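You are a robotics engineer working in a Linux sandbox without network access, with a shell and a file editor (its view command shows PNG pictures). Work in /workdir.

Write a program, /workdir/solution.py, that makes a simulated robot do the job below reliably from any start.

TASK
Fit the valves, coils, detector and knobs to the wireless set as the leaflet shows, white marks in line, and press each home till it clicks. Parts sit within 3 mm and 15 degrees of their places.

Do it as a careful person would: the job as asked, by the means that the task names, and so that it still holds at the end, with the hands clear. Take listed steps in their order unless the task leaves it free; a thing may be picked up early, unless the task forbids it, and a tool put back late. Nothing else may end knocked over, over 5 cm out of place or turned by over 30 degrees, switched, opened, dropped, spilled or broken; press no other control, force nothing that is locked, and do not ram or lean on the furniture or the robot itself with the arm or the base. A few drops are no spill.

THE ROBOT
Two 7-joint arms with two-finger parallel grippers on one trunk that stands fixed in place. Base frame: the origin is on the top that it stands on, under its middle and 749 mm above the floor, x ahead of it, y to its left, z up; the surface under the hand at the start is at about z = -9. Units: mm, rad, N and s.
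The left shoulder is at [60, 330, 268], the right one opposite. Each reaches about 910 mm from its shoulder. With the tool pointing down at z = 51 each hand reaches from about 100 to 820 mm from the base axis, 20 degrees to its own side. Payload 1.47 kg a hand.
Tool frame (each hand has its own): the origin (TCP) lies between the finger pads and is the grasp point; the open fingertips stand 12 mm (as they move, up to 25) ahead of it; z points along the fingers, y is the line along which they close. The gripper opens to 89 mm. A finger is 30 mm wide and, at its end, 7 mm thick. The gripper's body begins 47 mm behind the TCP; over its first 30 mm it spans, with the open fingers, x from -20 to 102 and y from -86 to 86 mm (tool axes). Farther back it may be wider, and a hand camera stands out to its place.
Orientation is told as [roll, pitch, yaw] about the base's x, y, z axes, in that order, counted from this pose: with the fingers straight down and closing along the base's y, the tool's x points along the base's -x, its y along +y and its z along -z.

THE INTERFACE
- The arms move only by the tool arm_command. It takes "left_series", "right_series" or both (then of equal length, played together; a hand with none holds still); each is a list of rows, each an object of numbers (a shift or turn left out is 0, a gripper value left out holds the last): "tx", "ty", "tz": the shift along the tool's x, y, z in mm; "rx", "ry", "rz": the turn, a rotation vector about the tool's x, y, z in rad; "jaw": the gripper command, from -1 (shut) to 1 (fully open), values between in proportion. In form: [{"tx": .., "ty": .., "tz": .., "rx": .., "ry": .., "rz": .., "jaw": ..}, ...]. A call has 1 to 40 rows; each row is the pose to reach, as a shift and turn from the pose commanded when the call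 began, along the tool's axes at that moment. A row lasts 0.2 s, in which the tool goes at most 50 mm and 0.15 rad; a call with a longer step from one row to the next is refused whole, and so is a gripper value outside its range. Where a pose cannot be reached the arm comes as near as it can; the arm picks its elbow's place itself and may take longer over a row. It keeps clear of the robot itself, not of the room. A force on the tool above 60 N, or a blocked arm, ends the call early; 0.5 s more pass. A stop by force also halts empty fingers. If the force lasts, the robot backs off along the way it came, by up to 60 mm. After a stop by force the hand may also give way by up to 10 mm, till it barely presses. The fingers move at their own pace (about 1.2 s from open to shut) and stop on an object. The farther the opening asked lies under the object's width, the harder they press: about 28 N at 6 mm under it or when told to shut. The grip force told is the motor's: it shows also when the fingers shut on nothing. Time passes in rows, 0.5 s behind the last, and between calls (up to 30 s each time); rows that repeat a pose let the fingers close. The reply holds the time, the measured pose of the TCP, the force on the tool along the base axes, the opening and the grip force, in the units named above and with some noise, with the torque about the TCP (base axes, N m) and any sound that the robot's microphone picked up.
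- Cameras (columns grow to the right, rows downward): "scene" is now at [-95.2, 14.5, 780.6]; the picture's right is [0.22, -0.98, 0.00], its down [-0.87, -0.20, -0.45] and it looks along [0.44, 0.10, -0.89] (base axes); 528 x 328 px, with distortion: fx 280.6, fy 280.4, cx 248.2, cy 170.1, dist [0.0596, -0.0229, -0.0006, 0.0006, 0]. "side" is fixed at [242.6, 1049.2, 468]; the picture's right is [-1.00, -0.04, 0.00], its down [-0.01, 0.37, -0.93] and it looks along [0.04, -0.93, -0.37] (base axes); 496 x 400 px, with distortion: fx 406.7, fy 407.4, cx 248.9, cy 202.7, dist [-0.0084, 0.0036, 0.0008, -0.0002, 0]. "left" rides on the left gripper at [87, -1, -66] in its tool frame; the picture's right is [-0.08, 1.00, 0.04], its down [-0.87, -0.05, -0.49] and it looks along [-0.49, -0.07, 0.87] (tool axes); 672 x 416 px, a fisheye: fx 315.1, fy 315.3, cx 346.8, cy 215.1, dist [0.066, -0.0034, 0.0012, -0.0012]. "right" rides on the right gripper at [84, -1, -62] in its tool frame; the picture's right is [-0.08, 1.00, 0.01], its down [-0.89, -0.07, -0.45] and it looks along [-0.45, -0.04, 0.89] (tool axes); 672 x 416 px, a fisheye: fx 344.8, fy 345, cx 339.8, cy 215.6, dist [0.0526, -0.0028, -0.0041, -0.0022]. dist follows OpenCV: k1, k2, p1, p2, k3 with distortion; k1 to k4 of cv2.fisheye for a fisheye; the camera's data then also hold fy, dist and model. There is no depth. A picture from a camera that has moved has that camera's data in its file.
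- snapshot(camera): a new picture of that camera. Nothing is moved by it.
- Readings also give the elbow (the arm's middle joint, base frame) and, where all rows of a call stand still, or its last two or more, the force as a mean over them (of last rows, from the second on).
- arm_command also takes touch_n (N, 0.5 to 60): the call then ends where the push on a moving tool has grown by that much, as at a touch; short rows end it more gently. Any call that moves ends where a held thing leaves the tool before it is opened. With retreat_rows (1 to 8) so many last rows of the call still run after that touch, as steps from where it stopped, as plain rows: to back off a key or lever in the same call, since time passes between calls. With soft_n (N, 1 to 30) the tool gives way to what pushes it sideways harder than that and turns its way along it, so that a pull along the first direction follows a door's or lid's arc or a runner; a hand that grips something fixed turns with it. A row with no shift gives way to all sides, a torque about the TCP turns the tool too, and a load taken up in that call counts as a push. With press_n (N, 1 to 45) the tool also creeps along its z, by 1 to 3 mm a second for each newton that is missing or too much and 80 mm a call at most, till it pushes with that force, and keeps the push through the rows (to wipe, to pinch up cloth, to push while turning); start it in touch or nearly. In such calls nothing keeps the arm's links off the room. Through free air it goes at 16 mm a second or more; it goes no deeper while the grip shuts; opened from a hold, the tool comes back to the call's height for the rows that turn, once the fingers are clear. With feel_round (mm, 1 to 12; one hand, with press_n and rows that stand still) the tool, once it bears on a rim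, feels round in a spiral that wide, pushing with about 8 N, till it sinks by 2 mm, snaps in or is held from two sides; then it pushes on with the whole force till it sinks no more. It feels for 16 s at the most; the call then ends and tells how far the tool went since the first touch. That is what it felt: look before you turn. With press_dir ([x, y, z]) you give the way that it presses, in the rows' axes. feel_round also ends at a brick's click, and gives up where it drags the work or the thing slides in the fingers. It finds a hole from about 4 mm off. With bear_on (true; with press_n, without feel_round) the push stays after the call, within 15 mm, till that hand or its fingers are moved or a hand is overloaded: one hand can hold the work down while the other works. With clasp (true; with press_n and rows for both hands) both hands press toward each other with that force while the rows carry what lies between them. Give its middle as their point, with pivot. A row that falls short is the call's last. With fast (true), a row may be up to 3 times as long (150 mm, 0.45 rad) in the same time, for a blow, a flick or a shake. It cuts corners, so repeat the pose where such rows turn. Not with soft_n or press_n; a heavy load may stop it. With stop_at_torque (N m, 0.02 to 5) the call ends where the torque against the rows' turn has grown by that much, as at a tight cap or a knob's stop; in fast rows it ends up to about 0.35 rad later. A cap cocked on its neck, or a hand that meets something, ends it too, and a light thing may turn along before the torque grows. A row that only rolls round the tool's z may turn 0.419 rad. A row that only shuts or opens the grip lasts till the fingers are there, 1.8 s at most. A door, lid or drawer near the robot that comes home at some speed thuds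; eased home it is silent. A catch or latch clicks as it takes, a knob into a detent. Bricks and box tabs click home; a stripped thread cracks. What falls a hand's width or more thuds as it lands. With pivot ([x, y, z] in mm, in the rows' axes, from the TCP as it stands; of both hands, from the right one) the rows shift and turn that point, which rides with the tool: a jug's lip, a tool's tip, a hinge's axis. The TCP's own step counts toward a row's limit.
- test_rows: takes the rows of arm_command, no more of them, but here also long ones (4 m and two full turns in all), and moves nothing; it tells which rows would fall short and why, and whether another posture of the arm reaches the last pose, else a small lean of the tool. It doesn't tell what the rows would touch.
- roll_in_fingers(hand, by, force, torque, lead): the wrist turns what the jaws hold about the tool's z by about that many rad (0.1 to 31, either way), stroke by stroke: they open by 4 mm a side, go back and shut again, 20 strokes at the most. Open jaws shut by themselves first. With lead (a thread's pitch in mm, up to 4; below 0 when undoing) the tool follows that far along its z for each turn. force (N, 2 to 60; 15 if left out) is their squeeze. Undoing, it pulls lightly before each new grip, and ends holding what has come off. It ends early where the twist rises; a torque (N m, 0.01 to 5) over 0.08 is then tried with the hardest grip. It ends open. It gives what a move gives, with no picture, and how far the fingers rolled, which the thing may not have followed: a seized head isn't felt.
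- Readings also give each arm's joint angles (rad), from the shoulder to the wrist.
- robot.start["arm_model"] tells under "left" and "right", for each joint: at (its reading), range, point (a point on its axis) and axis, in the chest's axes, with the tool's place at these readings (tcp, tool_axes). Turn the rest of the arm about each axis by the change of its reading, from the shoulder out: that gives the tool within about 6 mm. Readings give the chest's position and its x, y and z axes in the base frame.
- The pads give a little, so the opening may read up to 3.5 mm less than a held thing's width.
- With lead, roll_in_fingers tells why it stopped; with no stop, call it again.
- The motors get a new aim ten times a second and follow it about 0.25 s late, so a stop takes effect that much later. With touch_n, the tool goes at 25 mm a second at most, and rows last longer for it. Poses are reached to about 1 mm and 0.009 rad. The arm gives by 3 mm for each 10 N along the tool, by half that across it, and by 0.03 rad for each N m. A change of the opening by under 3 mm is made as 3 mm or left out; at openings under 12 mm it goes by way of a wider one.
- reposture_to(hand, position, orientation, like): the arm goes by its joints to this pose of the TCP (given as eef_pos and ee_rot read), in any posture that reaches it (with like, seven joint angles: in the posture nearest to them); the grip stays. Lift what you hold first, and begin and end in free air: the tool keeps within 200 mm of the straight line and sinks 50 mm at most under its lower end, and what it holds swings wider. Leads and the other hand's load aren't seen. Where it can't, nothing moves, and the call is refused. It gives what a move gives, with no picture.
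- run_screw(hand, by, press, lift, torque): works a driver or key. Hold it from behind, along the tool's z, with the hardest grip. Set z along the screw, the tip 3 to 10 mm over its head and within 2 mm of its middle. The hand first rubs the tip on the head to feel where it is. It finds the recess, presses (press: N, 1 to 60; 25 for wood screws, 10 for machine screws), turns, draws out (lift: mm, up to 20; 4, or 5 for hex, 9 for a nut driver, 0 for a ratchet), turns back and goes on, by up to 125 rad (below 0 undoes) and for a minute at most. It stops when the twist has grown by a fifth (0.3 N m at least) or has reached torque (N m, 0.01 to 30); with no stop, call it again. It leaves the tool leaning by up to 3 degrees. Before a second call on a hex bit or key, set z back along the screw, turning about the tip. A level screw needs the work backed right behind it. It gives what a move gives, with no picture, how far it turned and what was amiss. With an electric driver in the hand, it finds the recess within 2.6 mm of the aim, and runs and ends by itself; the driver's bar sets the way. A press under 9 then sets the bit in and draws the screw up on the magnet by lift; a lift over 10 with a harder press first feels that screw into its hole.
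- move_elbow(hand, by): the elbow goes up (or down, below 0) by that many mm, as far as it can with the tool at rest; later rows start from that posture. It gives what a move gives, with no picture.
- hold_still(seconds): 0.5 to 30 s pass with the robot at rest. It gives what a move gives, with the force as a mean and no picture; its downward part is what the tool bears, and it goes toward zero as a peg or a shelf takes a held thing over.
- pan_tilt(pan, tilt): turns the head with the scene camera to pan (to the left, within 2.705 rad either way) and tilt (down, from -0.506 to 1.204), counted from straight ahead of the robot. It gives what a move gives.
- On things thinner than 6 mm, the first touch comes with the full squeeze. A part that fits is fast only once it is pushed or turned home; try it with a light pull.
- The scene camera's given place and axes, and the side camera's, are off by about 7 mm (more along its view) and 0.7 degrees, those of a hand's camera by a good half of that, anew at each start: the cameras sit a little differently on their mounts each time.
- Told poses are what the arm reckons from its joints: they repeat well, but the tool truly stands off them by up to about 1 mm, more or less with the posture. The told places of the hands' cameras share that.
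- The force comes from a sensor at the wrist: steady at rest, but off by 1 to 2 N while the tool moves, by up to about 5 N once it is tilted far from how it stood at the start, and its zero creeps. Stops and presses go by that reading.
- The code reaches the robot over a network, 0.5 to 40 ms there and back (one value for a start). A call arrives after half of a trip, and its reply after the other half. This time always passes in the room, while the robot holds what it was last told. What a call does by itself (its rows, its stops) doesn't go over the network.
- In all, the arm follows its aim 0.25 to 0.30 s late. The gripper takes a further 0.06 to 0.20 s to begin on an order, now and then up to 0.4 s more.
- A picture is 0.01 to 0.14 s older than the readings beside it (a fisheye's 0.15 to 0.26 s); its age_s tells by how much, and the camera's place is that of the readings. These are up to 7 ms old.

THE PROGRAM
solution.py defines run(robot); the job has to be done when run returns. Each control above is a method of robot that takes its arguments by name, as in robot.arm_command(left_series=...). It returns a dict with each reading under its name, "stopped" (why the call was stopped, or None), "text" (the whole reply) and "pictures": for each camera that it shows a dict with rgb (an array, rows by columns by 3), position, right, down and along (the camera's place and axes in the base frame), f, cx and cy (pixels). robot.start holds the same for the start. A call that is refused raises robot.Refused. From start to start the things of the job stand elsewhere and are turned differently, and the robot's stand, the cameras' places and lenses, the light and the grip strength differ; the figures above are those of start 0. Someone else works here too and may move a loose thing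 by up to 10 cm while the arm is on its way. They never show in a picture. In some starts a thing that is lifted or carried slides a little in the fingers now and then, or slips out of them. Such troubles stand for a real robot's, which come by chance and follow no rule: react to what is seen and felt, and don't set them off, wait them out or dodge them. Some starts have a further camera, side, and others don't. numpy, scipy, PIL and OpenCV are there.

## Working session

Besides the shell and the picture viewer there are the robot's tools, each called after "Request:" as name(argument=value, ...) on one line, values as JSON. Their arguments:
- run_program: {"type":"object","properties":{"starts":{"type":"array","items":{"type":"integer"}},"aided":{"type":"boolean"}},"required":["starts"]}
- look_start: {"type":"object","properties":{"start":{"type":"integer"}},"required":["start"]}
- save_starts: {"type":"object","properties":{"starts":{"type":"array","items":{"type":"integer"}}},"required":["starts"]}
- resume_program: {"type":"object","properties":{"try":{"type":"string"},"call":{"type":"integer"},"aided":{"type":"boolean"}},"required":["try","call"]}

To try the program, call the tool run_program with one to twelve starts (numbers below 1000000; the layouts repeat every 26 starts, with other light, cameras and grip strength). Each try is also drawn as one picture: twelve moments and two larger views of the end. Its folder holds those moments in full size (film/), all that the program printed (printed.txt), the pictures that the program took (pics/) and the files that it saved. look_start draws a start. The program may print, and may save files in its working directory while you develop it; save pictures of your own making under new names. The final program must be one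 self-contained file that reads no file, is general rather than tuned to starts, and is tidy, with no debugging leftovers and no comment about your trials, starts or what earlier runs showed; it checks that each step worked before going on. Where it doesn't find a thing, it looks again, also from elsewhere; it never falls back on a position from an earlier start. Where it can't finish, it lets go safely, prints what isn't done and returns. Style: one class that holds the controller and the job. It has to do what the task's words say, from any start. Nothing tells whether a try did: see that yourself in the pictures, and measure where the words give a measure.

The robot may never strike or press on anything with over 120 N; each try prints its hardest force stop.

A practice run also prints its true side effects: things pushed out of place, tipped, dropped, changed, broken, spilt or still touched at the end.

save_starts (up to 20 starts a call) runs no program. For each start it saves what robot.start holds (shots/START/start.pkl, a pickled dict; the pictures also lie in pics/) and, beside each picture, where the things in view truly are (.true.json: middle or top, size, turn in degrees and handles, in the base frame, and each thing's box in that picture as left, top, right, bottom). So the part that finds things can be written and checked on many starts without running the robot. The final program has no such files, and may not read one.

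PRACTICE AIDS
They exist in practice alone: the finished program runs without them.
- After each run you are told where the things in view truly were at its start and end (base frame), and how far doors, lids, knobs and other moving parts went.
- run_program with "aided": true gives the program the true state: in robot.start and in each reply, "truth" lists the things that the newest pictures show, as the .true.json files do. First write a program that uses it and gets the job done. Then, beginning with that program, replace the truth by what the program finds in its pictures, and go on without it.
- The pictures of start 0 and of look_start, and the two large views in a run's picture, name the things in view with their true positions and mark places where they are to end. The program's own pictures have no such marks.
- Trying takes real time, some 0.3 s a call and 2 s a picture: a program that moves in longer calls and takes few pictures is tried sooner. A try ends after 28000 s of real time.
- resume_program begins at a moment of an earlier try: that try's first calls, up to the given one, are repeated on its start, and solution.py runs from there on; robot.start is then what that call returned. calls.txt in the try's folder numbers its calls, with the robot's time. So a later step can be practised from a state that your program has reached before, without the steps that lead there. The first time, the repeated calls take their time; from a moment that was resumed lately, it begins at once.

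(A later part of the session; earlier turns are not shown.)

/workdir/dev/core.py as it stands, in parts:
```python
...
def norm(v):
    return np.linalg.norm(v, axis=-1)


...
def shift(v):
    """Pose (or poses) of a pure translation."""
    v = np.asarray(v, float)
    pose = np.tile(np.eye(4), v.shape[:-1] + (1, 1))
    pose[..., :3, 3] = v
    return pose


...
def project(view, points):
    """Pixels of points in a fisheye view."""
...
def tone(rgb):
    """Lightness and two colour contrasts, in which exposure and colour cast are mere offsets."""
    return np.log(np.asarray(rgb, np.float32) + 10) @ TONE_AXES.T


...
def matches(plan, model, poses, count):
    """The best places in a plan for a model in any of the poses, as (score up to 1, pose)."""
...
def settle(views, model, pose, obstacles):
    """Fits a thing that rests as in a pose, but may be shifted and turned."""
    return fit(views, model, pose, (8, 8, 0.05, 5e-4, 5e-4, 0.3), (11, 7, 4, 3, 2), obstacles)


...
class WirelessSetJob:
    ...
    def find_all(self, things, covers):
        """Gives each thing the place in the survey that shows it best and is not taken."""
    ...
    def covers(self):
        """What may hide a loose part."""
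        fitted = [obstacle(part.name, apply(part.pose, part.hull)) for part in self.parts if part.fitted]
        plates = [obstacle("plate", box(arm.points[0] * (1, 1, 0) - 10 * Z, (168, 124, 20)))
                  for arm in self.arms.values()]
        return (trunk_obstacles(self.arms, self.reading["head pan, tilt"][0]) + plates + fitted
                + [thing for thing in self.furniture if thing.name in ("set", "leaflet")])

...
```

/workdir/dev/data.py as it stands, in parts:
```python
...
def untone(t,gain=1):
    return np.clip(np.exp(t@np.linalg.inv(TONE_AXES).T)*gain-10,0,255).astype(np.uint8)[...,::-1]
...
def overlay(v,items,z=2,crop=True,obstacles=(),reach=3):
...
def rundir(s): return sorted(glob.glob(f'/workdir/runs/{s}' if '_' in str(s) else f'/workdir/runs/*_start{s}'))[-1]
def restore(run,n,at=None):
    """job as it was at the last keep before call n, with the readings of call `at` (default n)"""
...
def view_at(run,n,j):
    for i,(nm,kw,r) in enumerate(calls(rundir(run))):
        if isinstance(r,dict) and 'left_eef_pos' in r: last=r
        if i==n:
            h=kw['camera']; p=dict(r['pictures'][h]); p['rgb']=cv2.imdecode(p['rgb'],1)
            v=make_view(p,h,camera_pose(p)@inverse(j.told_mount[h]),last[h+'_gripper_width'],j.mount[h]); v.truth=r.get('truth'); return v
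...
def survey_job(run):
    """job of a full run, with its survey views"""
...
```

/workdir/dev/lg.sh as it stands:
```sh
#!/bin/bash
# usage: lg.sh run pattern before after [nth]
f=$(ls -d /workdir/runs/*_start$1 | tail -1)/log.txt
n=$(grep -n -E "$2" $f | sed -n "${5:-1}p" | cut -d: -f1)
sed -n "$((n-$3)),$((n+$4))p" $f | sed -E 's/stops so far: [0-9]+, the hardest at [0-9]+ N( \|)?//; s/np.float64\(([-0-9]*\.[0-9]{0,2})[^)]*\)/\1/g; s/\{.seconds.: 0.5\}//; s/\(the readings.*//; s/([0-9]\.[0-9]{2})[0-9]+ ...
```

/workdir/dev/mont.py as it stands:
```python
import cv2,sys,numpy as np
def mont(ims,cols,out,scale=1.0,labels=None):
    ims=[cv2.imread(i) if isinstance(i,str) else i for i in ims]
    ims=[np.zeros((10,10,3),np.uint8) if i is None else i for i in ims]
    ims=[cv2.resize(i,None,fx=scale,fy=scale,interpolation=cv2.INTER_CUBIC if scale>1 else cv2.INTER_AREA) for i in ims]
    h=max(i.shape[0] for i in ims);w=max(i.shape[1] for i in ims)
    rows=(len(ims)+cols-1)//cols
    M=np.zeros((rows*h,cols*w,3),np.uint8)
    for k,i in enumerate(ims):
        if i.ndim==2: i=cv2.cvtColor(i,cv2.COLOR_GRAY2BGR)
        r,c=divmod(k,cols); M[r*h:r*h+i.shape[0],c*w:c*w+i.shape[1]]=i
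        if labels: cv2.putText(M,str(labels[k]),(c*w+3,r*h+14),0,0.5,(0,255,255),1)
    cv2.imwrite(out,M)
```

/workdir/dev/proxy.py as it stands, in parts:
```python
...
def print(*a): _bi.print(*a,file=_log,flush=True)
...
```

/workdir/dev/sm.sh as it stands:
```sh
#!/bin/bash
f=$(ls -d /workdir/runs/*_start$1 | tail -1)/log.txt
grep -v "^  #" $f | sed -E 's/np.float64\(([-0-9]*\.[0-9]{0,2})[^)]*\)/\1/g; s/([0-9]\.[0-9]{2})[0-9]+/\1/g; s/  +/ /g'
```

Request:
run_program(starts=[270,296,279,305,258,284,281,266,277,268,282,276], aided=true)

```text
start 270: the program ran to its end; ended at 1468 s after 968 calls; force stops 0; side effects: none; picture: runs/023_start270/film.png
truly, at the start (base frame, mm): wireless set middle [518.0, -201.0, 37.0], turned -134.0 degrees; green valve middle [879.0, 98.0, 11.0], turned 97.0 degrees; red valve middle [770.0, -184.0, 11.0], turned 110.0 degrees; blue valve middle [915.0, -236.0, 11.0], turned -147.0 degrees; yellow valve middle [696.0, 77.0, 11.0], turned -165.0 degrees; orange coil middle [546.0, 104.0, 3.0], turned 85.0 degrees; purple coil middle [235.0, -162.0, 3.0], turned 35.0 degrees; crystal detector middle [213.0, -52.0, 3.0], turned 170.0 degrees; tuning knob middle [132.0, -227.0, 6.0], turned 58.0 degrees; small knob middle [165.0, 163.0, 6.0], turned 7.0 degrees; tuning knob middle [154.0, 73.0, 6.0], turned -21.0 degrees; coil block middle [309.0, 4.0, 4.0], turned -4.0 degrees; leaflet middle [668.0, 259.0, 128.0], turned -2.0 degrees
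truly, at the end (base frame, mm): wireless set middle [518.0, -201.0, 37.0], turned -134.0 degrees; green valve middle [501.0, -285.0, 108.0], turned -134.0 degrees; red valve middle [592.0, -190.0, 108.0], turned -135.0 degrees; blue valve middle [456.0, -331.0, 108.0], turned -134.0 degrees; yellow valve middle [546.0, -237.0, 108.0], turned -134.0 degrees; orange coil middle [643.0, -138.0, 109.0], turned 45.0 degrees; purple coil middle [582.0, -80.0, 102.0], turned 46.0 degrees; crystal detector middle [532.0, -132.0, 89.0], turned 46.0 degrees; tuning knob middle [479.0, -183.0, 78.0], turned -139.0 degrees; small knob middle [436.0, -227.0, 78.0], turned -58.0 degrees; tuning knob middle [394.0, -271.0, 78.0], turned -135.0 degrees
TROUBLE small knob the fingers missed it
TROUBLE orange coil it slipped out of the fingers
TROUBLE orange coil it slipped out of the fingers
TROUBLE yellow valve it slipped out of the fingers
drag green valve [-220.   12.    0.] [ 0.46 -0.12 -0.88]
rake blue valve [  0. -40.   0.] [ 0.84  0.15 -0.52]
drag blue valve [-19.  23.   0.] [ 0.64  0.   -0.77]
rake blue valve [-11. -38.   0.] [ 0.84  0.15 -0.52]
VERDICT OK 1/-5 1/-1 2 2 1 2 1/-1 2/0 1/0 1/0
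real 1911 cpu 248

start 296: the program ran to its end; ended at 1336 s after 848 calls; force stops 0; side effects: none; picture: runs/023_start296/film.png
truly, at the start (base frame, mm): wireless set middle [518.0, -201.0, 37.0], turned -134.0 degrees; green valve middle [881.0, 97.0, 11.0], turned 96.0 degrees; red valve middle [771.0, -183.0, 11.0], turned 109.0 degrees; blue valve middle [912.0, -236.0, 11.0], turned -147.0 degrees; yellow valve middle [694.0, 78.0, 11.0], turned -165.0 degrees; orange coil middle [547.0, 104.0, 3.0], turned 85.0 degrees; purple coil middle [235.0, -162.0, 3.0], turned 35.0 degrees; crystal detector middle [213.0, -52.0, 3.0], turned 170.0 degrees; tuning knob middle [132.0, -227.0, 6.0], turned 58.0 degrees; small knob middle [165.0, 163.0, 6.0], turned 7.0 degrees; tuning knob middle [154.0, 73.0, 6.0], turned -21.0 degrees
truly, at the end (base frame, mm): wireless set middle [518.0, -201.0, 37.0], turned -134.0 degrees; green valve middle [502.0, -284.0, 109.0], turned -133.0 degrees; red valve middle [592.0, -190.0, 108.0], turned -135.0 degrees; blue valve middle [456.0, -331.0, 109.0], turned -134.0 degrees; yellow valve middle [547.0, -237.0, 109.0], turned -134.0 degrees; orange coil middle [643.0, -138.0, 109.0], turned 46.0 degrees; purple coil middle [582.0, -80.0, 102.0], turned 46.0 degrees; crystal detector middle [532.0, -132.0, 89.0], turned 46.0 degrees; tuning knob middle [394.0, -271.0, 78.0], turned -133.0 degrees; small knob middle [436.0, -227.0, 78.0], turned -35.0 degrees; tuning knob middle [479.0, -183.0, 78.0], turned -136.0 degrees
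TROUBLE red valve it slipped out of the fingers
drag green valve [-220.   13.    0.] [ 0.46 -0.12 -0.88]
rake blue valve [  0. -40.   0.] [ 0.84  0.15 -0.53]
drag blue valve [-20.  22.   0.] [ 0.64  0.   -0.77]
VERDICT OK 1/-2 1/1 2 2 1 2 1/-1 2/0 2/1 2/0
real 1766 cpu 208

start 279: the program ran to its end; ended at 1367 s after 943 calls; force stops 0; side effects: none; picture: runs/023_start279/film.png
truly, at the start (base frame, mm): wireless set middle [223.0, -38.0, 35.0], turned -104.0 degrees; green valve middle [455.0, -65.0, 13.0], turned -15.0 degrees; red valve middle [426.0, -262.0, 17.0], turned 30.0 degrees; blue valve middle [172.0, -399.0, 12.0], turned 93.0 degrees; yellow valve middle [562.0, -211.0, 12.0], turned -45.0 degrees; orange coil middle [422.0, 199.0, 5.0], turned -16.0 degrees; purple coil middle [416.0, 51.0, 5.0], turned -111.0 degrees; crystal detector middle [83.0, 221.0, 5.0], turned -5.0 degrees; tuning knob middle [410.0, 335.0, 8.0], turned -176.0 degrees; small knob middle [148.0, 304.0, 8.0], turned 72.0 degrees; tuning knob middle [304.0, 348.0, 8.0], turned 72.0 degrees; coil block middle [309.0, 235.0, 6.0], turned -53.0 degrees; valve block middle [348.0, -316.0, 2.0], turned -76.0 degrees; leaflet middle [597.0, 59.0, 130.0], turned -81.0 degrees
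truly, at the end (base frame, mm): wireless set middle [223.0, -38.0, 35.0], turned -104.0 degrees; green valve middle [248.0, -109.0, 98.0], turned -103.0 degrees; red valve middle [275.0, 3.0, 98.0], turned -104.0 degrees; blue valve middle [234.0, -165.0, 98.0], turned -104.0 degrees; yellow valve middle [262.0, -53.0, 98.0], turned -102.0 degrees; orange coil middle [290.0, 66.0, 99.0], turned -103.0 degrees; purple coil middle [218.0, 83.0, 93.0], turned -103.0 degrees; crystal detector middle [203.0, 21.0, 81.0], turned -104.0 degrees; tuning knob middle [186.0, -42.0, 71.0], turned -105.0 degrees; small knob middle [173.0, -95.0, 71.0], turned 57.0 degrees; tuning knob middle [160.0, -147.0, 71.0], turned -103.0 degrees
LOST small knob LookupError('it is nowhere to be seen')
drag crystal detector [168. 142.   0.] [-0.63  0.32 -0.71]
PRESS small knob False 50 -2.7
VERDICT OK 0/-1 1/1 1 1 1 2 1/0 1/2 1/1 1/0
real 1824 cpu 180

start 305: the program ran to its end; ended at 1178 s after 778 calls; force stops 0; side effects: none; picture: runs/023_start305/film.png
truly, at the start (base frame, mm): wireless set middle [223.0, -38.0, 35.0], turned -104.0 degrees; green valve middle [455.0, -66.0, 12.0], turned -17.0 degrees; red valve middle [424.0, -263.0, 17.0], turned 37.0 degrees; blue valve middle [174.0, -397.0, 12.0], turned 93.0 degrees; yellow valve middle [560.0, -212.0, 12.0], turned -46.0 degrees; orange coil middle [421.0, 198.0, 5.0], turned -16.0 degrees; purple coil middle [415.0, 52.0, 5.0], turned -111.0 degrees; crystal detector middle [83.0, 221.0, 5.0], turned -5.0 degrees; tuning knob middle [410.0, 335.0, 8.0], turned -176.0 degrees; small knob middle [148.0, 304.0, 8.0], turned 72.0 degrees; tuning knob middle [304.0, 348.0, 8.0], turned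 72.0 degrees; coil block middle [309.0, 235.0, 6.0], turned -53.0 degrees; leaflet middle [597.0, 59.0, 130.0], turned -81.0 degrees; valve block middle [348.0, -316.0, 2.0], turned -76.0 degrees
truly, at the end (base frame, mm): wireless set middle [223.0, -38.0, 35.0], turned -104.0 degrees; green valve middle [248.0, -109.0, 98.0], turned -103.0 degrees; red valve middle [275.0, 3.0, 98.0], turned -104.0 degrees; blue valve middle [234.0, -165.0, 98.0], turned -104.0 degrees; yellow valve middle [261.0, -53.0, 98.0], turned -103.0 degrees; orange coil middle [290.0, 66.0, 99.0], turned -104.0 degrees; purple coil middle [218.0, 83.0, 93.0], turned -104.0 degrees; crystal detector middle [203.0, 21.0, 81.0], turned -104.0 degrees; tuning knob middle [186.0, -42.0, 71.0], turned -106.0 degrees; small knob middle [173.0, -95.0, 71.0], turned 61.0 degrees; tuning knob middle [160.0, -147.0, 71.0], turned -103.0 degrees
TROUBLE tuning knob it is no longer where it was
drag crystal detector [167. 143.   0.] [-0.63  0.32 -0.71]
VERDICT OK 1/-2 1/1 1 0 1 2 1/0 1/1 1/1 1/0
real 1570 cpu 168

start 258: the program ran to its end; ended at 1124 s after 745 calls; force stops 0; side effects: none; picture: runs/023_start258/film.png
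truly, at the start (base frame, mm): wireless set middle [231.0, -51.0, 38.0], turned 78.0 degrees; green valve middle [387.0, -240.0, 14.0], turned -82.0 degrees; red valve middle [403.0, -148.0, 14.0], turned -65.0 degrees; blue valve middle [334.0, -336.0, 14.0], turned -48.0 degrees; yellow valve middle [339.0, -491.0, 14.0], turned -155.0 degrees; orange coil middle [215.0, 439.0, 7.0], turned -26.0 degrees; purple coil middle [398.0, -37.0, 7.0], turned 140.0 degrees; crystal detector middle [464.0, 99.0, 7.0], turned -177.0 degrees; tuning knob middle [427.0, 340.0, 10.0], turned 10.0 degrees; small knob middle [65.0, 236.0, 10.0], turned 44.0 degrees; tuning knob middle [282.0, 364.0, 10.0], turned -49.0 degrees; coil block middle [351.0, 192.0, 8.0], turned -102.0 degrees; leaflet middle [603.0, -82.0, 130.0], turned -101.0 degrees; valve block middle [203.0, -347.0, 4.0], turned 89.0 degrees
truly, at the end (base frame, mm): wireless set middle [231.0, -51.0, 38.0], turned 78.0 degrees; green valve middle [203.0, 22.0, 103.0], turned 79.0 degrees; red valve middle [179.0, -95.0, 104.0], turned 77.0 degrees; blue valve middle [216.0, 81.0, 103.0], turned 78.0 degrees; yellow valve middle [192.0, -36.0, 104.0], turned 79.0 degrees; orange coil middle [164.0, -160.0, 104.0], turned -102.0 degrees; purple coil middle [240.0, -176.0, 98.0], turned -102.0 degrees; crystal detector middle [254.0, -111.0, 86.0], turned 78.0 degrees; tuning knob middle [270.0, -45.0, 75.0], turned 81.0 degrees; small knob middle [281.0, 10.0, 75.0], turned 120.0 degrees; tuning knob middle [293.0, 64.0, 75.0], turned 77.0 degrees
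VERDICT OK 1/3 0/-1 1 1 1 2 2/-1 2/1 1/1 1/0
real 1533 cpu 163

start 284: the program ran to its end; ended at 1195 s after 810 calls; force stops 0; side effects: none; picture: runs/023_start284/film.png
truly, at the start (base frame, mm): wireless set middle [231.0, -51.0, 38.0], turned 78.0 degrees; green valve middle [388.0, -238.0, 15.0], turned -81.0 degrees; red valve middle [404.0, -148.0, 14.0], turned -65.0 degrees; blue valve middle [331.0, -335.0, 14.0], turned -48.0 degrees; yellow valve middle [340.0, -491.0, 15.0], turned -152.0 degrees; orange coil middle [214.0, 437.0, 7.0], turned -26.0 degrees; purple coil middle [397.0, -38.0, 7.0], turned 140.0 degrees; crystal detector middle [464.0, 99.0, 7.0], turned -177.0 degrees; tuning knob middle [428.0, 340.0, 10.0], turned 10.0 degrees; small knob middle [65.0, 236.0, 10.0], turned 44.0 degrees; tuning knob middle [282.0, 364.0, 10.0], turned -49.0 degrees; coil block middle [351.0, 192.0, 8.0], turned -102.0 degrees; leaflet middle [603.0, -83.0, 130.0], turned -101.0 degrees; valve block middle [203.0, -347.0, 4.0], turned 89.0 degrees
truly, at the end (base frame, mm): wireless set middle [231.0, -51.0, 38.0], turned 78.0 degrees; green valve middle [203.0, 22.0, 103.0], turned 78.0 degrees; red valve middle [179.0, -95.0, 103.0], turned 77.0 degrees; blue valve middle [217.0, 81.0, 103.0], turned 78.0 degrees; yellow valve middle [191.0, -36.0, 103.0], turned 78.0 degrees; orange coil middle [164.0, -160.0, 104.0], turned -102.0 degrees; purple coil middle [240.0, -176.0, 98.0], turned -102.0 degrees; crystal detector middle [254.0, -111.0, 86.0], turned 78.0 degrees; tuning knob middle [270.0, -45.0, 75.0], turned 76.0 degrees; small knob middle [281.0, 10.0, 75.0], turned 38.0 degrees; tuning knob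 middle [293.0, 64.0, 75.0], turned 75.0 degrees
PRESS small knob False 50 -3.9
VERDICT OK 1/-2 0/-3 1 1 1 2 1/-1 1/0 1/0 2/0
real 1610 cpu 161

start 281: the program ran to its end; ended at 1097 s after 717 calls; force stops 0; side effects: none; picture: runs/023_start281/film.png
truly, at the start (base frame, mm): wireless set middle [201.0, -62.0, 43.0], turned -87.0 degrees; green valve middle [374.0, -159.0, 16.0], turned -11.0 degrees; red valve middle [393.0, -28.0, 16.0], turned 134.0 degrees; blue valve middle [473.0, -274.0, 16.0], turned -30.0 degrees; yellow valve middle [230.0, -479.0, 16.0], turned 68.0 degrees; orange coil middle [374.0, 303.0, 8.0], turned 82.0 degrees; purple coil middle [97.0, 212.0, 8.0], turned -139.0 degrees; crystal detector middle [423.0, 173.0, 8.0], turned 124.0 degrees; tuning knob middle [202.0, 313.0, 11.0], turned 105.0 degrees; small knob middle [341.0, 122.0, 11.0], turned 150.0 degrees; tuning knob middle [261.0, 441.0, 11.0], turned -120.0 degrees; leaflet middle [612.0, -60.0, 123.0], turned -87.0 degrees; valve block middle [324.0, -335.0, 5.0], turned -82.0 degrees; coil block middle [283.0, 209.0, 41.0], turned 97.0 degrees
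truly, at the end (base frame, mm): wireless set middle [201.0, -62.0, 43.0], turned -87.0 degrees; green valve middle [251.0, -132.0, 114.0], turned -91.0 degrees; red valve middle [245.0, 0.0, 115.0], turned -87.0 degrees; blue valve middle [254.0, -197.0, 114.0], turned -87.0 degrees; yellow valve middle [247.0, -66.0, 114.0], turned -88.0 degrees; orange coil middle [241.0, 73.0, 115.0], turned -88.0 degrees; purple coil middle [156.0, 69.0, 109.0], turned -87.0 degrees; crystal detector middle [160.0, -4.0, 95.0], turned -87.0 degrees; tuning knob middle [161.0, -79.0, 84.0], turned -87.0 degrees; small knob middle [164.0, -140.0, 84.0], turned 155.0 degrees; tuning knob middle [167.0, -202.0, 84.0], turned -87.0 degrees
drag purple coil [168. 143.   0.] [-0.46 -0.12 -0.88]
VERDICT OK 1/0 1/0 1 1 1 1 1/0 1/-1 1/-4 1/0
real 1455 cpu 154

start 266: the program ran to its end; ended at 1478 s after 967 calls; force stops 0; side effects: none; picture: runs/023_start266/film.png
truly, at the start (base frame, mm): wireless set middle [231.0, -103.0, 34.0], turned 94.0 degrees; green valve middle [442.0, -14.0, 8.0], turned 83.0 degrees; red valve middle [468.0, -271.0, 8.0], turned -61.0 degrees; blue valve middle [480.0, -377.0, 8.0], turned 169.0 degrees; yellow valve middle [447.0, -151.0, 8.0], turned 97.0 degrees; orange coil middle [256.0, 367.0, -1.0], turned -148.0 degrees; purple coil middle [128.0, 235.0, 0.0], turned -65.0 degrees; crystal detector middle [225.0, 173.0, 0.0], turned -156.0 degrees; tuning knob middle [553.0, 312.0, 3.0], turned 122.0 degrees; small knob middle [211.0, 120.0, 3.0], turned 172.0 degrees; tuning knob middle [375.0, 281.0, 3.0], turned 51.0 degrees; coil block middle [346.0, 161.0, 1.0], turned -91.0 degrees; leaflet middle [644.0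, 6.0, 116.0], turned -95.0 degrees; valve block middle [357.0, -388.0, -3.0], turned -86.0 degrees
truly, at the end (base frame, mm): wireless set middle [231.0, -103.0, 34.0], turned 94.0 degrees; green valve middle [181.0, -34.0, 105.0], turned 94.0 degrees; red valve middle [189.0, -166.0, 105.0], turned 94.0 degrees; blue valve middle [177.0, 31.0, 105.0], turned 93.0 degrees; yellow valve middle [185.0, -100.0, 106.0], turned 94.0 degrees; orange coil middle [193.0, -238.0, 106.0], turned -87.0 degrees; purple coil middle [278.0, -233.0, 100.0], turned -87.0 degrees; crystal detector middle [273.0, -160.0, 86.0], turned 93.0 degrees; tuning knob middle [270.0, -86.0, 75.0], turned 94.0 degrees; small knob middle [267.0, -25.0, 75.0], turned 171.0 degrees; tuning knob middle [263.0, 37.0, 75.0], turned 97.0 degrees
drag crystal detector [ -3. 100.   0.] [-0.3   0.17 -0.94]
drag purple coil [214.  52.   0.] [-0.39  0.58 -0.71]
TROUBLE purple coil it did not find its way in
TROUBLE orange coil the left arm finds no way to its goal
TROUBLE orange coil the left arm finds no way to its goal
TROUBLE orange coil the left arm finds no way to its goal
VERDICT OK 1/0 2/3 2 1 2 2 1/0 2/0 2/0 2/-1
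real 1875 cpu 177

start 277: the program ran to its end; ended at 1611 s after 973 calls; force stops 0; side effects: none; picture: runs/023_start277/film.png
truly, at the start (base frame, mm): wireless set middle [332.0, -179.0, 40.0], turned -51.0 degrees; green valve middle [608.0, -300.0, 14.0], turned 126.0 degrees; red valve middle [412.0, -562.0, 14.0], turned 21.0 degrees; blue valve middle [299.0, -435.0, 14.0], turned -139.0 degrees; yellow valve middle [562.0, -517.0, 14.0], turned 153.0 degrees; orange coil middle [122.0, -40.0, 5.0], turned -117.0 degrees; purple coil middle [45.0, 107.0, 5.0], turned -76.0 degrees; crystal detector middle [94.0, -189.0, 6.0], turned -82.0 degrees; tuning knob middle [134.0, 213.0, 9.0], turned -25.0 degrees; small knob middle [429.0, -97.0, 9.0], turned 58.0 degrees; tuning knob middle [249.0, 215.0, 9.0], turned -43.0 degrees; leaflet middle [568.0, 26.0, 138.0], turned -48.0 degrees; valve block middle [502.0, -388.0, 2.0], turned -52.0 degrees; coil block middle [188.0, 60.0, 7.0], turned -46.0 degrees
truly, at the end (base frame, mm): wireless set middle [332.0, -179.0, 40.0], turned -51.0 degrees; green valve middle [413.0, -206.0, 112.0], turned -53.0 degrees; red valve middle [331.0, -104.0, 111.0], turned -51.0 degrees; blue valve middle [454.0, -258.0, 112.0], turned -50.0 degrees; yellow valve middle [372.0, -155.0, 112.0], turned -51.0 degrees; orange coil middle [286.0, -47.0, 112.0], turned 129.0 degrees; purple coil middle [219.0, -100.0, 106.0], turned -51.0 degrees; crystal detector middle [265.0, -157.0, 92.0], turned -51.0 degrees; tuning knob middle [387.0, -312.0, 81.0], turned -52.0 degrees; small knob middle [348.0, -264.0, 81.0], turned 6.0 degrees; tuning knob middle [310.0, -216.0, 81.0], turned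 -49.0 degrees
TROUBLE purple coil something lies where it was to be put down
drag orange coil [-23. -20.   0.] [-0.3  -0.17 -0.94]
drag orange coil [-27. -54.   0.] [-0.33  0.33 -0.88]
TROUBLE orange coil the left arm stopped (left hand): the held thing left the tool; the commanded pose is now 
drag orange coil [  1. -30.  -0.] [-0.3  -0.17 -0.94]
rake orange coil [-28. -28.  -0.] [-0.3  -0.18 -0.94]
drag orange coil [ 17. -58.  -0.] [-0.34  0.01 -0.94]
VERDICT OK 1/2 1/-1 1 1 2 2 1/0 2/0 2/-2 2/1
real 2030 cpu 215

start 268: the simulator could not run this start; take another

start 282: the program ran to its end; ended at 1157 s after 784 calls; force stops 0; side effects: none; picture: runs/023_start282/film.png
truly, at the start (base frame, mm): wireless set middle [276.0, -97.0, 38.0], turned -94.0 degrees; green valve middle [434.0, -396.0, 12.0], turned -37.0 degrees; red valve middle [441.0, -271.0, 12.0], turned -60.0 degrees; blue valve middle [38.0, -439.0, 12.0], turned 160.0 degrees; yellow valve middle [275.0, -519.0, 12.0], turned -46.0 degrees; orange coil middle [479.0, 268.0, 3.0], turned -99.0 degrees; purple coil middle [111.0, -123.0, 3.0], turned -90.0 degrees; crystal detector middle [424.0, 365.0, 4.0], turned 107.0 degrees; tuning knob middle [102.0, 114.0, 7.0], turned 140.0 degrees; small knob middle [349.0, 293.0, 7.0], turned 100.0 degrees; tuning knob middle [180.0, 211.0, 7.0], turned 177.0 degrees; valve block middle [284.0, -391.0, 0.0], turned -93.0 degrees; leaflet middle [612.0, -68.0, 136.0], turned -95.0 degrees; coil block middle [325.0, 153.0, 5.0], turned -93.0 degrees
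truly, at the end (base frame, mm): wireless set middle [276.0, -97.0, 38.0], turned -94.0 degrees; green valve middle [318.0, -172.0, 110.0], turned -94.0 degrees; red valve middle [327.0, -40.0, 110.0], turned -95.0 degrees; blue valve middle [314.0, -238.0, 110.0], turned -94.0 degrees; yellow valve middle [323.0, -106.0, 111.0], turned -95.0 degrees; orange coil middle [331.0, 33.0, 110.0], turned -93.0 degrees; purple coil middle [246.0, 39.0, 104.0], turned -94.0 degrees; crystal detector middle [241.0, -35.0, 91.0], turned -94.0 degrees; tuning knob middle [226.0, -232.0, 79.0], turned -94.0 degrees; small knob middle [230.0, -171.0, 79.0], turned 99.0 degrees; tuning knob middle [234.0, -109.0, 79.0], turned -93.0 degrees
PRESS small knob False 14 -6.4
TROUBLE yellow valve it slipped out of the fingers
VERDICT OK 1/1 1/0 1 2 1 1 1/-1 2/-1 1/0 1/0
real 1611 cpu 169

start 276: the program ran to its end; ended at 1240 s after 821 calls; force stops 0; side effects: none; picture: runs/023_start276/film.png
truly, at the start (base frame, mm): 
truly, at the end (base frame, mm): wireless set middle [318.0, 98.0, 33.0], turned -95.0 degrees; green valve middle [355.0, 27.0, 100.0], turned -96.0 degrees; red valve middle [366.0, 150.0, 100.0], turned -96.0 degrees; blue valve middle [350.0, -35.0, 100.0], turned -97.0 degrees; yellow valve middle [360.0, 88.0, 100.0], turned -96.0 degrees; orange coil middle [373.0, 218.0, 101.0], turned -95.0 degrees; purple coil middle [294.0, 225.0, 95.0], turned -95.0 degrees; crystal detector middle [287.0, 157.0, 82.0], turned -95.0 degrees; tuning knob middle [268.0, -27.0, 72.0], turned -93.0 degrees; small knob middle [274.0, 30.0, 72.0], turned 150.0 degrees; tuning knob middle [279.0, 88.0, 72.0], turned -94.0 degrees
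TROUBLE tuning knob it is no longer where it was
rake yellow valve [ 10. -69.   0.] [-0.46  0.12 -0.88]
VERDICT OK 1/1 2/2 1 1 2 1 1/-1 1/-1 1/-1 1/-2
real 1674 cpu 173
```

```bash
cd /workdir/dev; ./sm.sh 279 | grep -n -E "small|LOST" | cut -c1-200; ./lg.sh 279 "spot small" 14 0; grep -n -E "spot small" ../runs/023_start279/log.txt | cut -c1-30; ./sm.sh 305 | grep -n -E "small|LOST" | cut -c1-200; ./sm.sh 253 | grep -n -E "spot small|LOST" | cut -c1-200
```

```text
37:spot small knob [(0.18, 19, 0.93), (0.11, 24, -0.0), (0.03, 63, 0.0)]
39:spot small knob []
41:spot small knob [(0.18, 3, 1.0), (0.17, 2, 1.0), (0.13, 7, -0.0)]
42:LOST small knob LookupError('it is nowhere to be seen')
252:spot small knob [(0.76, 1, 1.0), (0.52, 1, 1.0), (0.31, 2, -0.0)]
255:PLAN small knob left True 1.6 (15, 0.9) [249.59 383.91 -3.18] [173.72 -94.28 60.14]
260:GOAL small knob True 1.1 [173.72 -94.28 60.14]
268:PRESS small knob False 50 -2.7
269:PRESS small knob [-1.43 3.63 38.7 ] 0.45
  #187 press/move/follow l t271.4 p[156.7, -143.0, 93.4] F[0.1, 4.0, 29.3] w25.6 g23.6  
  #188 press/move/follow l t272.5 p[156.7, -142.8, 92.3] F[0.2, 2.6, 28.5] w25.6 g23.2  heard: snap
PRESS tuning knob [ 0.29  2.74 28.75] -2.29
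  #189 press/move/follow l t274.1 p[156.6, -142.8, 92.3] F[0.2, -0.2, 0.5] w25.6 g23.4  
  #190 insert/let_go/set_jaw l t275.2 p[156.6, -142.8, 92.3] F[-0.2, -0.1, 0.0] w34.4 g0.1  
  #191 rise/move/follow l t276.7 p[156.5, -141.8, 147.6] F[-0.7, -0.3, -0.1] w34.4 g0.0  
  #192 travel/<genexpr>/swing l t278.7 p[379.3, 140.5, 154.8] F[0.3, -0.4, -1.5] w34.4 g0.0  
  #193 travel/move/follow l t280.4 p[381.5, 142.8, 115.3] F[0.3, -0.4, -1.3] w34.4 g0.0  
  #194 spot/look_at/look l t281.4 p[381.5, 142.6, 115.2] F[0.2, -0.5, -1.3] w34.4 g0.1  
  #195 spot/look_at/look snap left
  #196 travel/<genexpr>/swing l t282.9 p[392.4, 193.0, 123.7] F[-0.1, -0.1, -0.2] w34.4 g0.1  
  #197 spot/look_at/look l t283.9 p[392.1, 192.7, 123.6] F[-0.2, 0.0, -0.2] w34.4 g0.0  
  #198 spot/look_at/look snap left
spot orange coil [(0.8, 0, -0.02), (0.52, 0, -0.02), (0.07, 46, 1.0)]
spot small knob [(0.18, 19, 0.93), (0.11, 24, -0.0), (0.03, 63, 0.0)]
235:spot small knob [(np.float
243:spot small knob []
355:spot small knob [(np.float
1114:spot small knob [(np.floa
47:spot small knob [(0.5, 1, 1.0), (0.03, 14, 0.0), (-0.0, 83, 0.9)]
50:PLAN small knob left True 5.7 (30, 4.1) [148.03 304.33 -3.59] [172.6 -93.93 59.7 ]
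55:GOAL small knob True 1.6 [172.6 -93.93 59.7 ]
63:PRESS small knob [-0.79 4.4 37.44] -0.15
44:spot small knob [(0.5, 1, 1.0), (0.0, 18, -0.0), (-0.12, 114, 1.0)]
50:spot small knob [(0.5, 0, 1.0), (-0.02, 109, 0.03), (-0.05, 128, 0.09)]
56:spot small knob [(0.51, 1, 1.0), (0.0, 18, 0.0), (-0.03, 117, 0.07)]
62:spot small knob [(0.51, 0, 1.0), (0.01, 15, 0.0), (-0.01, 110, -0.0)]
68:spot small knob [(0.51, 0, 1.0), (0.01, 15, 1.0), (0.0, 17, 0.0)]
73:spot small knob [(0.39, 0, 1.0), (0.36, 0, 1.0), (0.11, 2, 0.1)]
78:spot small knob [(0.27, 0, 1.0), (0.26, 0, 1.0), (0.0, 2, 0.0)]
83:spot small knob [(0.21, 1, 1.0), (0.2, 1, 1.0), (-0.09, 1, 0.0)]
85:spot small knob [(0.2, 1, 1.0), (0.11, 1, 1.0), (-0.05, 166, 0.0)]
87:spot small knob [(0.2, 0, 1.0), (0.18, 0, 1.0), (-0.09, 0, -0.0)]
89:spot small knob [(0.16, 0, 1.0), (0.14, 0, 1.0), (0.01, 111, -0.0)]
91:spot small knob [(0.16, 1, 1.0), (0.14, 1, 1.0), (0.02, 110, -0.0)]
92:LOST small knob LookupError('it is nowhere to be seen')
315:spot small knob [(0.87, 1, 1.0), (0.52, 1, 1.0), (0.46, 2, 0.0)]
```

```bash
cd /workdir/dev; ./lg.sh 266 "finds no way" 14 0 1; echo; ./lg.sh 266 "finds no way" 6 0 2;  ./lg.sh 266 "finds no way" 6 3 3; echo; ./lg.sh 277 "something lies" 12 3
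```

```text
GOAL orange coil True 1.8 [ 189.53 -238.96   74.25]
  #561 rise/move/follow l t836.9 p[244.9, 386.2, 311.0] F[-0.4, -0.7, -0.8] w61.2 g24.6   cpu 1.6
  #562 swing/swing/swing l t838.7 p[611.6, 421.2, 369.3] F[-0.7, -0.2, -0.7] w61.2 g25.1  
  #563 <genexpr>/swing/swing REFUSED it found no way there; nothing moved
  #565 swing/glide/follow l t845.7 p[702.3, 378.5, 422.9] F[-0.6, -0.3, -1.9] w61.2 g24.6  
  #567 swing/glide/follow l t851.7 p[766.1, 313.7, 467.9] F[-0.8, -0.2, -1.3] w61.2 g24.3  
  #569 swing/glide/follow l t857.7 p[795.9, 233.1, 486.7] F[-0.4, -0.2, -1.5] w61.2 g23.9  
  #570 travel/<genexpr>/swing REFUSED it found no way there; nothing moved
  #572 swing/glide/follow l t865.0 p[780.5, 99.6, 463.8] F[-0.7, -0.1, -1.3] w61.2 g24.5  
  #574 swing/glide/follow l t872.1 p[703.7, -43.3, 413.3] F[-0.2, -0.1, -0.8] w61.2 g24.3  
  #576 swing/glide/follow l t879.1 p[564.8, -166.1, 368.8] F[-0.5, -0.3, -0.9] w61.2 g24.9  
  #578 swing/glide/follow l t886.1 p[382.6, -238.8, 357.9] F[-0.7, 0.1, -1.4] w61.2 g24.6  
  #580 swing/glide/follow l t893.1 p[205.3, -235.5, 394.3] F[-0.2, 0.0, -1.0] w61.2 g24.1  
  #581 travel/move/follow l t894.3 p[206.2, -236.6, 348.0] F[-0.4, -0.7, -0.9] w61.2 g24.6  left hand out of reach, approached as far as the arm can: row 3 (row 3: the arm would meet the other arm; short by 21.0 mm and 0.0 rad)
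TROUBLE orange coil the left arm finds no way to its goal

  #581 travel/move/follow l t894.3 p[206.2, -236.6, 348.0] F[-0.4, -0.7, -0.9] w61.2 g24.6  left hand out of reach, approached as far as the arm can: row 3 (row 3: the arm would meet the other arm; short by 21.0 mm and 0.0 rad)
TROUBLE orange coil the left arm finds no way to its goal
GOAL orange coil True 1.7 [ 189.53 -238.96   74.25]
  #582 travel/<genexpr>/swing l t897.9 p[623.7, 171.6, 283.4] F[-0.5, -0.4, -0.7] w61.2 g24.9   cpu 1.1
  #583 travel/<genexpr>/swing l t900.8 p[208.3, -237.6, 353.8] F[-0.2, -0.6, -1.1] w61.2 g24.3  
  #584 travel/move/follow l t902.3 p[207.0, -237.6, 343.3] F[-0.4, -0.6, -1.2] w61.2 g24.4  left hand out of reach, approached as far as the arm can: row 1 (row 1: the arm would meet the other arm; short by 13.0 mm and 0.0 rad)
TROUBLE orange coil the left arm finds no way to its goal
  #584 travel/move/follow l t902.3 p[207.0, -237.6, 343.3] F[-0.4, -0.6, -1.2] w61.2 g24.4  left hand out of reach, approached as far as the arm can: row 1 (row 1: the arm would meet the other arm; short by 13.0 mm and 0.0 rad)
TROUBLE orange coil the left arm finds no way to its goal
GOAL orange coil True 6.5 [ 189.53 -238.96   74.25]
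  #585 travel/<genexpr>/swing l t905.0 p[426.3, -121.3, 301.7] F[-0.5, 0.0, -1.4] w61.2 g24.1   cpu 1.3
  #586 travel/<genexpr>/swing l t907.2 p[208.7, -237.1, 353.7] F[-0.4, -0.8, -1.0] w61.2 g23.9  
  #587 travel/move/follow l t908.7 p[207.9, -237.4, 343.4] F[-0.1, -0.1, -0.9] w61.2 g24.5  left hand out of reach, approached as far as the arm can: row 1 (row 1: the arm would meet the other arm; short by 13.0 mm and 0.0 rad)
TROUBLE orange coil the left arm finds no way to its goal
GOAL orange coil True 6.7 [ 189.53 -238.96   74.25]
  #588 travel/<genexpr>/swing l t911.8 p[588.8, 273.4, 430.2] F[-0.5, -0.4, -0.9] w60.3 g22.3   cpu 1.4
  #589 travel/<genexpr>/swing l t913.9 p[206.7, -237.5, 233.8] F[-0.6, 0.4, -0.5] w59.2 g18.4  

in hand 0.84  1.09
grip [-0.38  0.86 -0.27] [0.   0.   0.01] OFF [-1.31 -0.5   0.03] yaw -0.6 tilt 91
GOAL purple coil False 7.1 [330.73 242.73   5.77]
  #390 rise/move/follow r t623.7 p[32.4, 100.9, 320.2] F[-1.0, -0.7, -1.2] w48.7 g22.1   cpu 2.0
  #391 travel/<genexpr>/swing r t627.6 p[458.1, -221.8, 403.7] F[-0.5, -0.6, -1.2] w48.7 g21.0  
  #392 travel/<genexpr>/swing r t630.1 p[357.5, 268.1, 320.7] F[0.2, -0.5, -0.5] w48.7 g21.2  
  #393 travel/move/follow r t633.5 p[357.7, 267.4, 81.6] F[0.1, -0.3, -0.4] w48.7 g21.2  
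  #394 next_step/deliver/look r t634.5 p[357.6, 267.4, 81.6] F[0.0, -0.5, -0.6] w48.7 g22.1  
  #395 next_step/deliver/look snap right
in hand 0.42 SLID 0.82
grip [1.38 0.03 1.3 ] [-0.08 -3.61 -0.13] OFF [-0.29  1.19  0.41] yaw -0.6 tilt 88
  #396 set_down/move/follow r t637.1 p[358.1, 269.3, 48.1] F[-0.1, -0.2, -0.1] w39.6 g0.1 {'touch_n': 5} stopped in row 5 (right hand): the held thing left the tool; the commanded pose is now the measured one cpu 0.9
TROUBLE purple coil something lies where it was to be put down
  #397 back_off/let_go/set_jaw r t638.5 p[358.2, 269.2, 48.2] F[0.1, -0.4, 0.2] w57.6 g0.0  
  #398 rise/move/follow r t640.1 p[358.0, 268.9, 103.5] F[-0.4, -0.5, -0.1] w57.6 g0.0  
  #399 rise/move/follow r t641.5 p[358.1, 269.0, 143.1] F[-0.2, -0.6, -0.3] w57.6 g0.0  
```

```bash
cd /workdir/dev; grep -n -B9 "spot small" ../runs/023_start279/log.txt | grep snap; cat > tmp.py <<'E'
from data import *
ims=[]
for run,ns in ('023_start279',(195,198)),('023_start305',None):
    if ns is None:
        L=open(rundir(run)+'/log.txt').read().split('spot small')[0].splitlines(); ns=[int(l.split()[0][1:]) for l in L if 'snap ' in l][-2:]
    j,p=restore(run,ns[0]); p=j.parts[2]; print(p.pose)
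    P=shift((148,304,j.table))
    for n in ns:
        v=view_at(run,n,j); u=project(v,P[:3,3]).astype(int)
        im=overlay(v,[(p.model,P)],z=4,crop=False,obstacles=j.covers()); ims.append(im[4*(u[1]-70):4*(u[1]+50),4*(u[0]-80):4*(u[0]+80)])
cv2.imwrite('../v/a.png',np.vstack([np.hstack(ims[:2]),np.hstack(ims[2:])]))
E
OMP_NUM_THREADS=1 python3 tmp.py
```

```text
230-  #195 spot/look_at/look snap left
233-  #198 spot/look_at/look snap left
238-  #201 spot/look_at/look snap left
241-  #204 spot/look_at/look snap left
346-  #307 survey/look_at/look snap right
350-  #311 spot/look_at/look snap right
353-  #314 spot/look_at/look snap right
1105-  #862 survey/look_at/look snap right
1110-  #867 spot/look_at/look snap left
1113-  #870 spot/look_at/look snap left
[[  1.     0.    -0.   402.64]
 [ -0.     1.     0.   181.6 ]
 [  0.    -0.     1.    -3.18]
 [  0.     0.     0.     1.  ]]
[[  1.     0.03  -0.   148.98]
 [ -0.03   1.     0.   305.22]
 [  0.    -0.     1.    -3.59]
 [  0.     0.     0.     1.  ]]Traceback (most recent call last):
  File "/workdir/dev/tmp.py", line 11, in <module>
    cv2.imwrite('../v/a.png',np.vstack([np.hstack(ims[:2]),np.hstack(ims[2:])]))
                                        ~~~~~~~~~^^^^^^^^^
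    return _nx.concatenate(arrs, 1, dtype=dtype, casting=casting)
           ~~~~~~~~~~~~~~~^^^^^^^^^^^^^^^^^^^^^^^^^^^^^^^^^^^^^^^
ValueError: all the input array dimensions except for the concatenation axis must match exactly, but along dimension 0, the array at index 0 has size 476 and the array at index 1 has size 480
```

View /workdir/v/a.png

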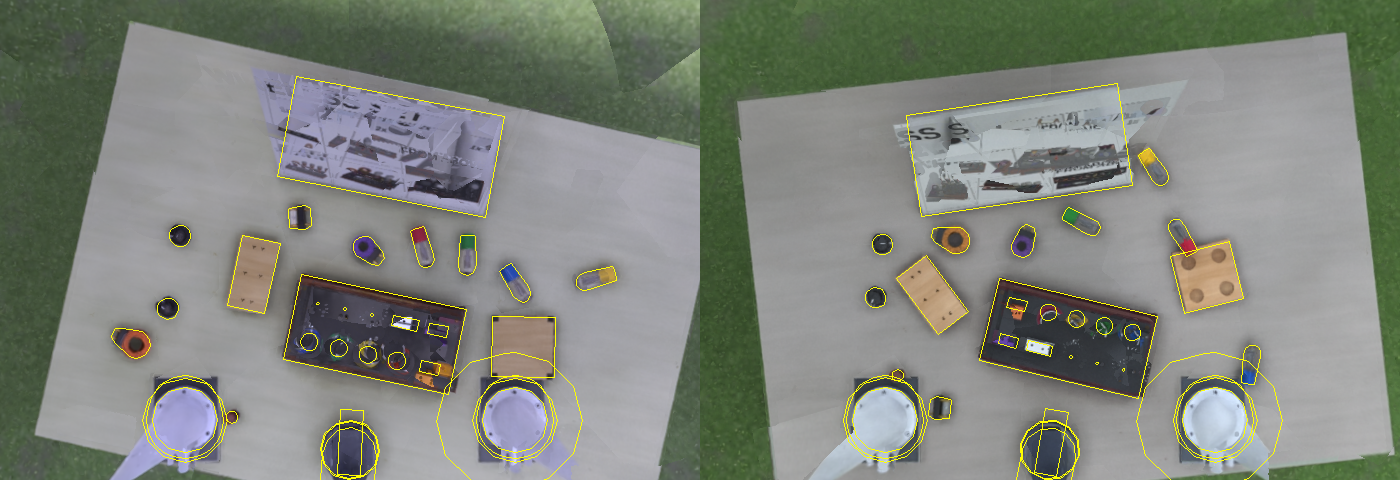

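```bash
cd /workdir/dev; sed -n '347,354p' ../runs/023_start279/log.txt | cut -c1-120; cat > tmp.py <<'E'
from data import *
ims=[]
for run in '023_start279','023_start305','021_start253','017_start201':
    j=survey_job(run)
    for p in j.parts: p.pose=None
    j.find_all(j.parts,j.covers()); p=j.parts[2]
    print(run,j.table,j.scale,[(round(a,2),round(float(b),2),P[:2,3].round(),round(P[2,2])) for a,b,P in p.dbg2])
    P=shift((148,304,j.table)); pl=j.plan; spot=norm(pl.points-P[:3,3]).argmin(); best=np.argsort(-pl.worth.reshape(len(pl.views),-1)[:,spot])[:4]; row=[]
    print([ (round(s,2),q[:2,3].round()) for s,q in matches(pl,p.model,shift(j.table*Z)@p.rests[0],16)], settle([pl.views[i] for i in best],p.model,P,j.covers())[1])
    i,k=np.unravel_index(spot,pl.seen.shape); row.append(cv2.resize(untone(pl.tones[i-15:i+15,k-15:k+15]+tone([150]*3))[::-1,::-1],(240,240),interpolation=0))
    for i in best:
        v=pl.views[i]; u=project(v,P[:3,3]).astype(int)
        im=overlay(v,[(p.model,P)],z=4,crop=False,obstacles=j.covers()); row.append(cv2.getRectSubPix(im,(240,240),tuple(4.*u)))
    ims.append(np.hstack(row))
cv2.imwrite('../v/a.png',np.vstack(ims))
E
OMP_NUM_THREADS=1 python3 tmp.py
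```

```text
  #308 travel/<genexpr>/swing r t435.3 p[342.3, 177.6, 167.8] F[-0.5, 0.0, -0.1] w88.8 g0.0   cpu 1.8
  #309 travel/move/follow r t436.2 p[341.7, 178.0, 129.0] F[-0.5, 0.1, 0.2] w88.8 g0.1  
  #310 spot/look_at/look r t437.2 p[340.9, 178.1, 129.5] F[-0.7, 0.0, 0.2] w88.8 g0.0 {'seconds': 0.5} 
  #311 spot/look_at/look snap right
  #312 travel/<genexpr>/swing r t438.9 p[381.3, 161.5, 140.7] F[-0.5, -0.3, 0.5] w88.8 g0.1  
  #313 spot/look_at/look r t439.9 p[381.6, 161.4, 140.4] F[-0.5, -0.2, 0.4] w88.8 g0.1 {'seconds': 0.5} 
  #314 spot/look_at/look snap right
spot orange coil [(np.float64(0.84), 0, np.float64(-0.02)), (np.float64(0.52), 0, np.float64(-0.02)), (np.float64(-0.01)
023_start279 -3.18040582202989 0.9319369630857374 [(0.64, 0.37, array([403., 182.]), 1), (0.61, 0.38, array([435., 187.]), 1), (0.65, 0.34, array([402., 188.]), 0)]
[(0.66, array([ 318., -355.])), (0.65, array([ 387., -337.])), (0.64, array([246., 221.])), (0.64, array([402., 179.])), (0.63, array([ 306., -295.])), (0.63, array([375., 245.])), (0.62, array([294., 254.])), (0.62, array([ 369., -280.])), (0.61, array([438., 188.])), (0.6, array([ 357., -361.])), (0.59, array([ 285., -277.])), (0.59, array([351., 269.])), (0.59, array([342., 293.])), (0.58, array([267., 203.])), (0.58, array([285., 176.])), (0.58, array([ 297., -328.]))] 0.8571428571428571
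023_start305 -3.5940844650431387 0.9332265186764208 [(0.61, 0.92, array([149., 305.]), 1), (0.59, 0.3, array([396., 171.]), 0)]
[(0.68, array([ 387., -340.])), (0.67, array([ 321., -355.])), (0.66, array([ 306., -295.])), (0.62, array([297., 251.])), (0.61, array([156., 302.])), (0.6, array([258., 215.])), (0.6, array([ 369., -280.])), (0.59, array([348., 269.])), (0.59, array([315., 227.])), (0.58, array([438., 188.])), (0.58, array([402., 179.])), (0.57, array([ 357., -364.])), (0.55, array([ 345., -307.])), (0.54, array([321., 263.])), (0.54, array([276., 194.])), (0.54, array([ 351., -334.]))] 0.8614574088557396
021_start253 -3.119438120876147 0.9316711981691345 [(0.7, 0.93, array([149., 304.]), 1), (0.67, 0.83, array([148., 293.]), 0)]
[(0.7, array([156., 299.])), (0.64, array([ 321., -355.])), (0.62, array([ 387., -340.])), (0.61, array([ 309., -295.])), (0.59, array([ 369., -280.])), (0.58, array([297., 248.])), (0.57, array([315., 224.])), (0.57, array([351., 266.])), (0.57, array([267., 206.])), (0.54, array([ 357., -364.])), (0.54, array([321., 263.])), (0.53, array([ 351., -328.])), (0.52, array([288., 221.])), (0.52, array([ 342., -304.])), (0.52, array([336., 239.])), (0.5, array([ 297., -331.]))] 0.9038461538461539Traceback (most recent call last):
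  File "/workdir/dev/tmp.py", line 7, in <module>
    print(run,j.table,j.scale,[(round(a,2),round(float(b),2),P[:2,3].round(),round(P[2,2])) for a,b,P in p.dbg2])
                                                                                                         ^^^^^^
AttributeError: 'types.SimpleNamespace' object has no attribute 'dbg2'
```

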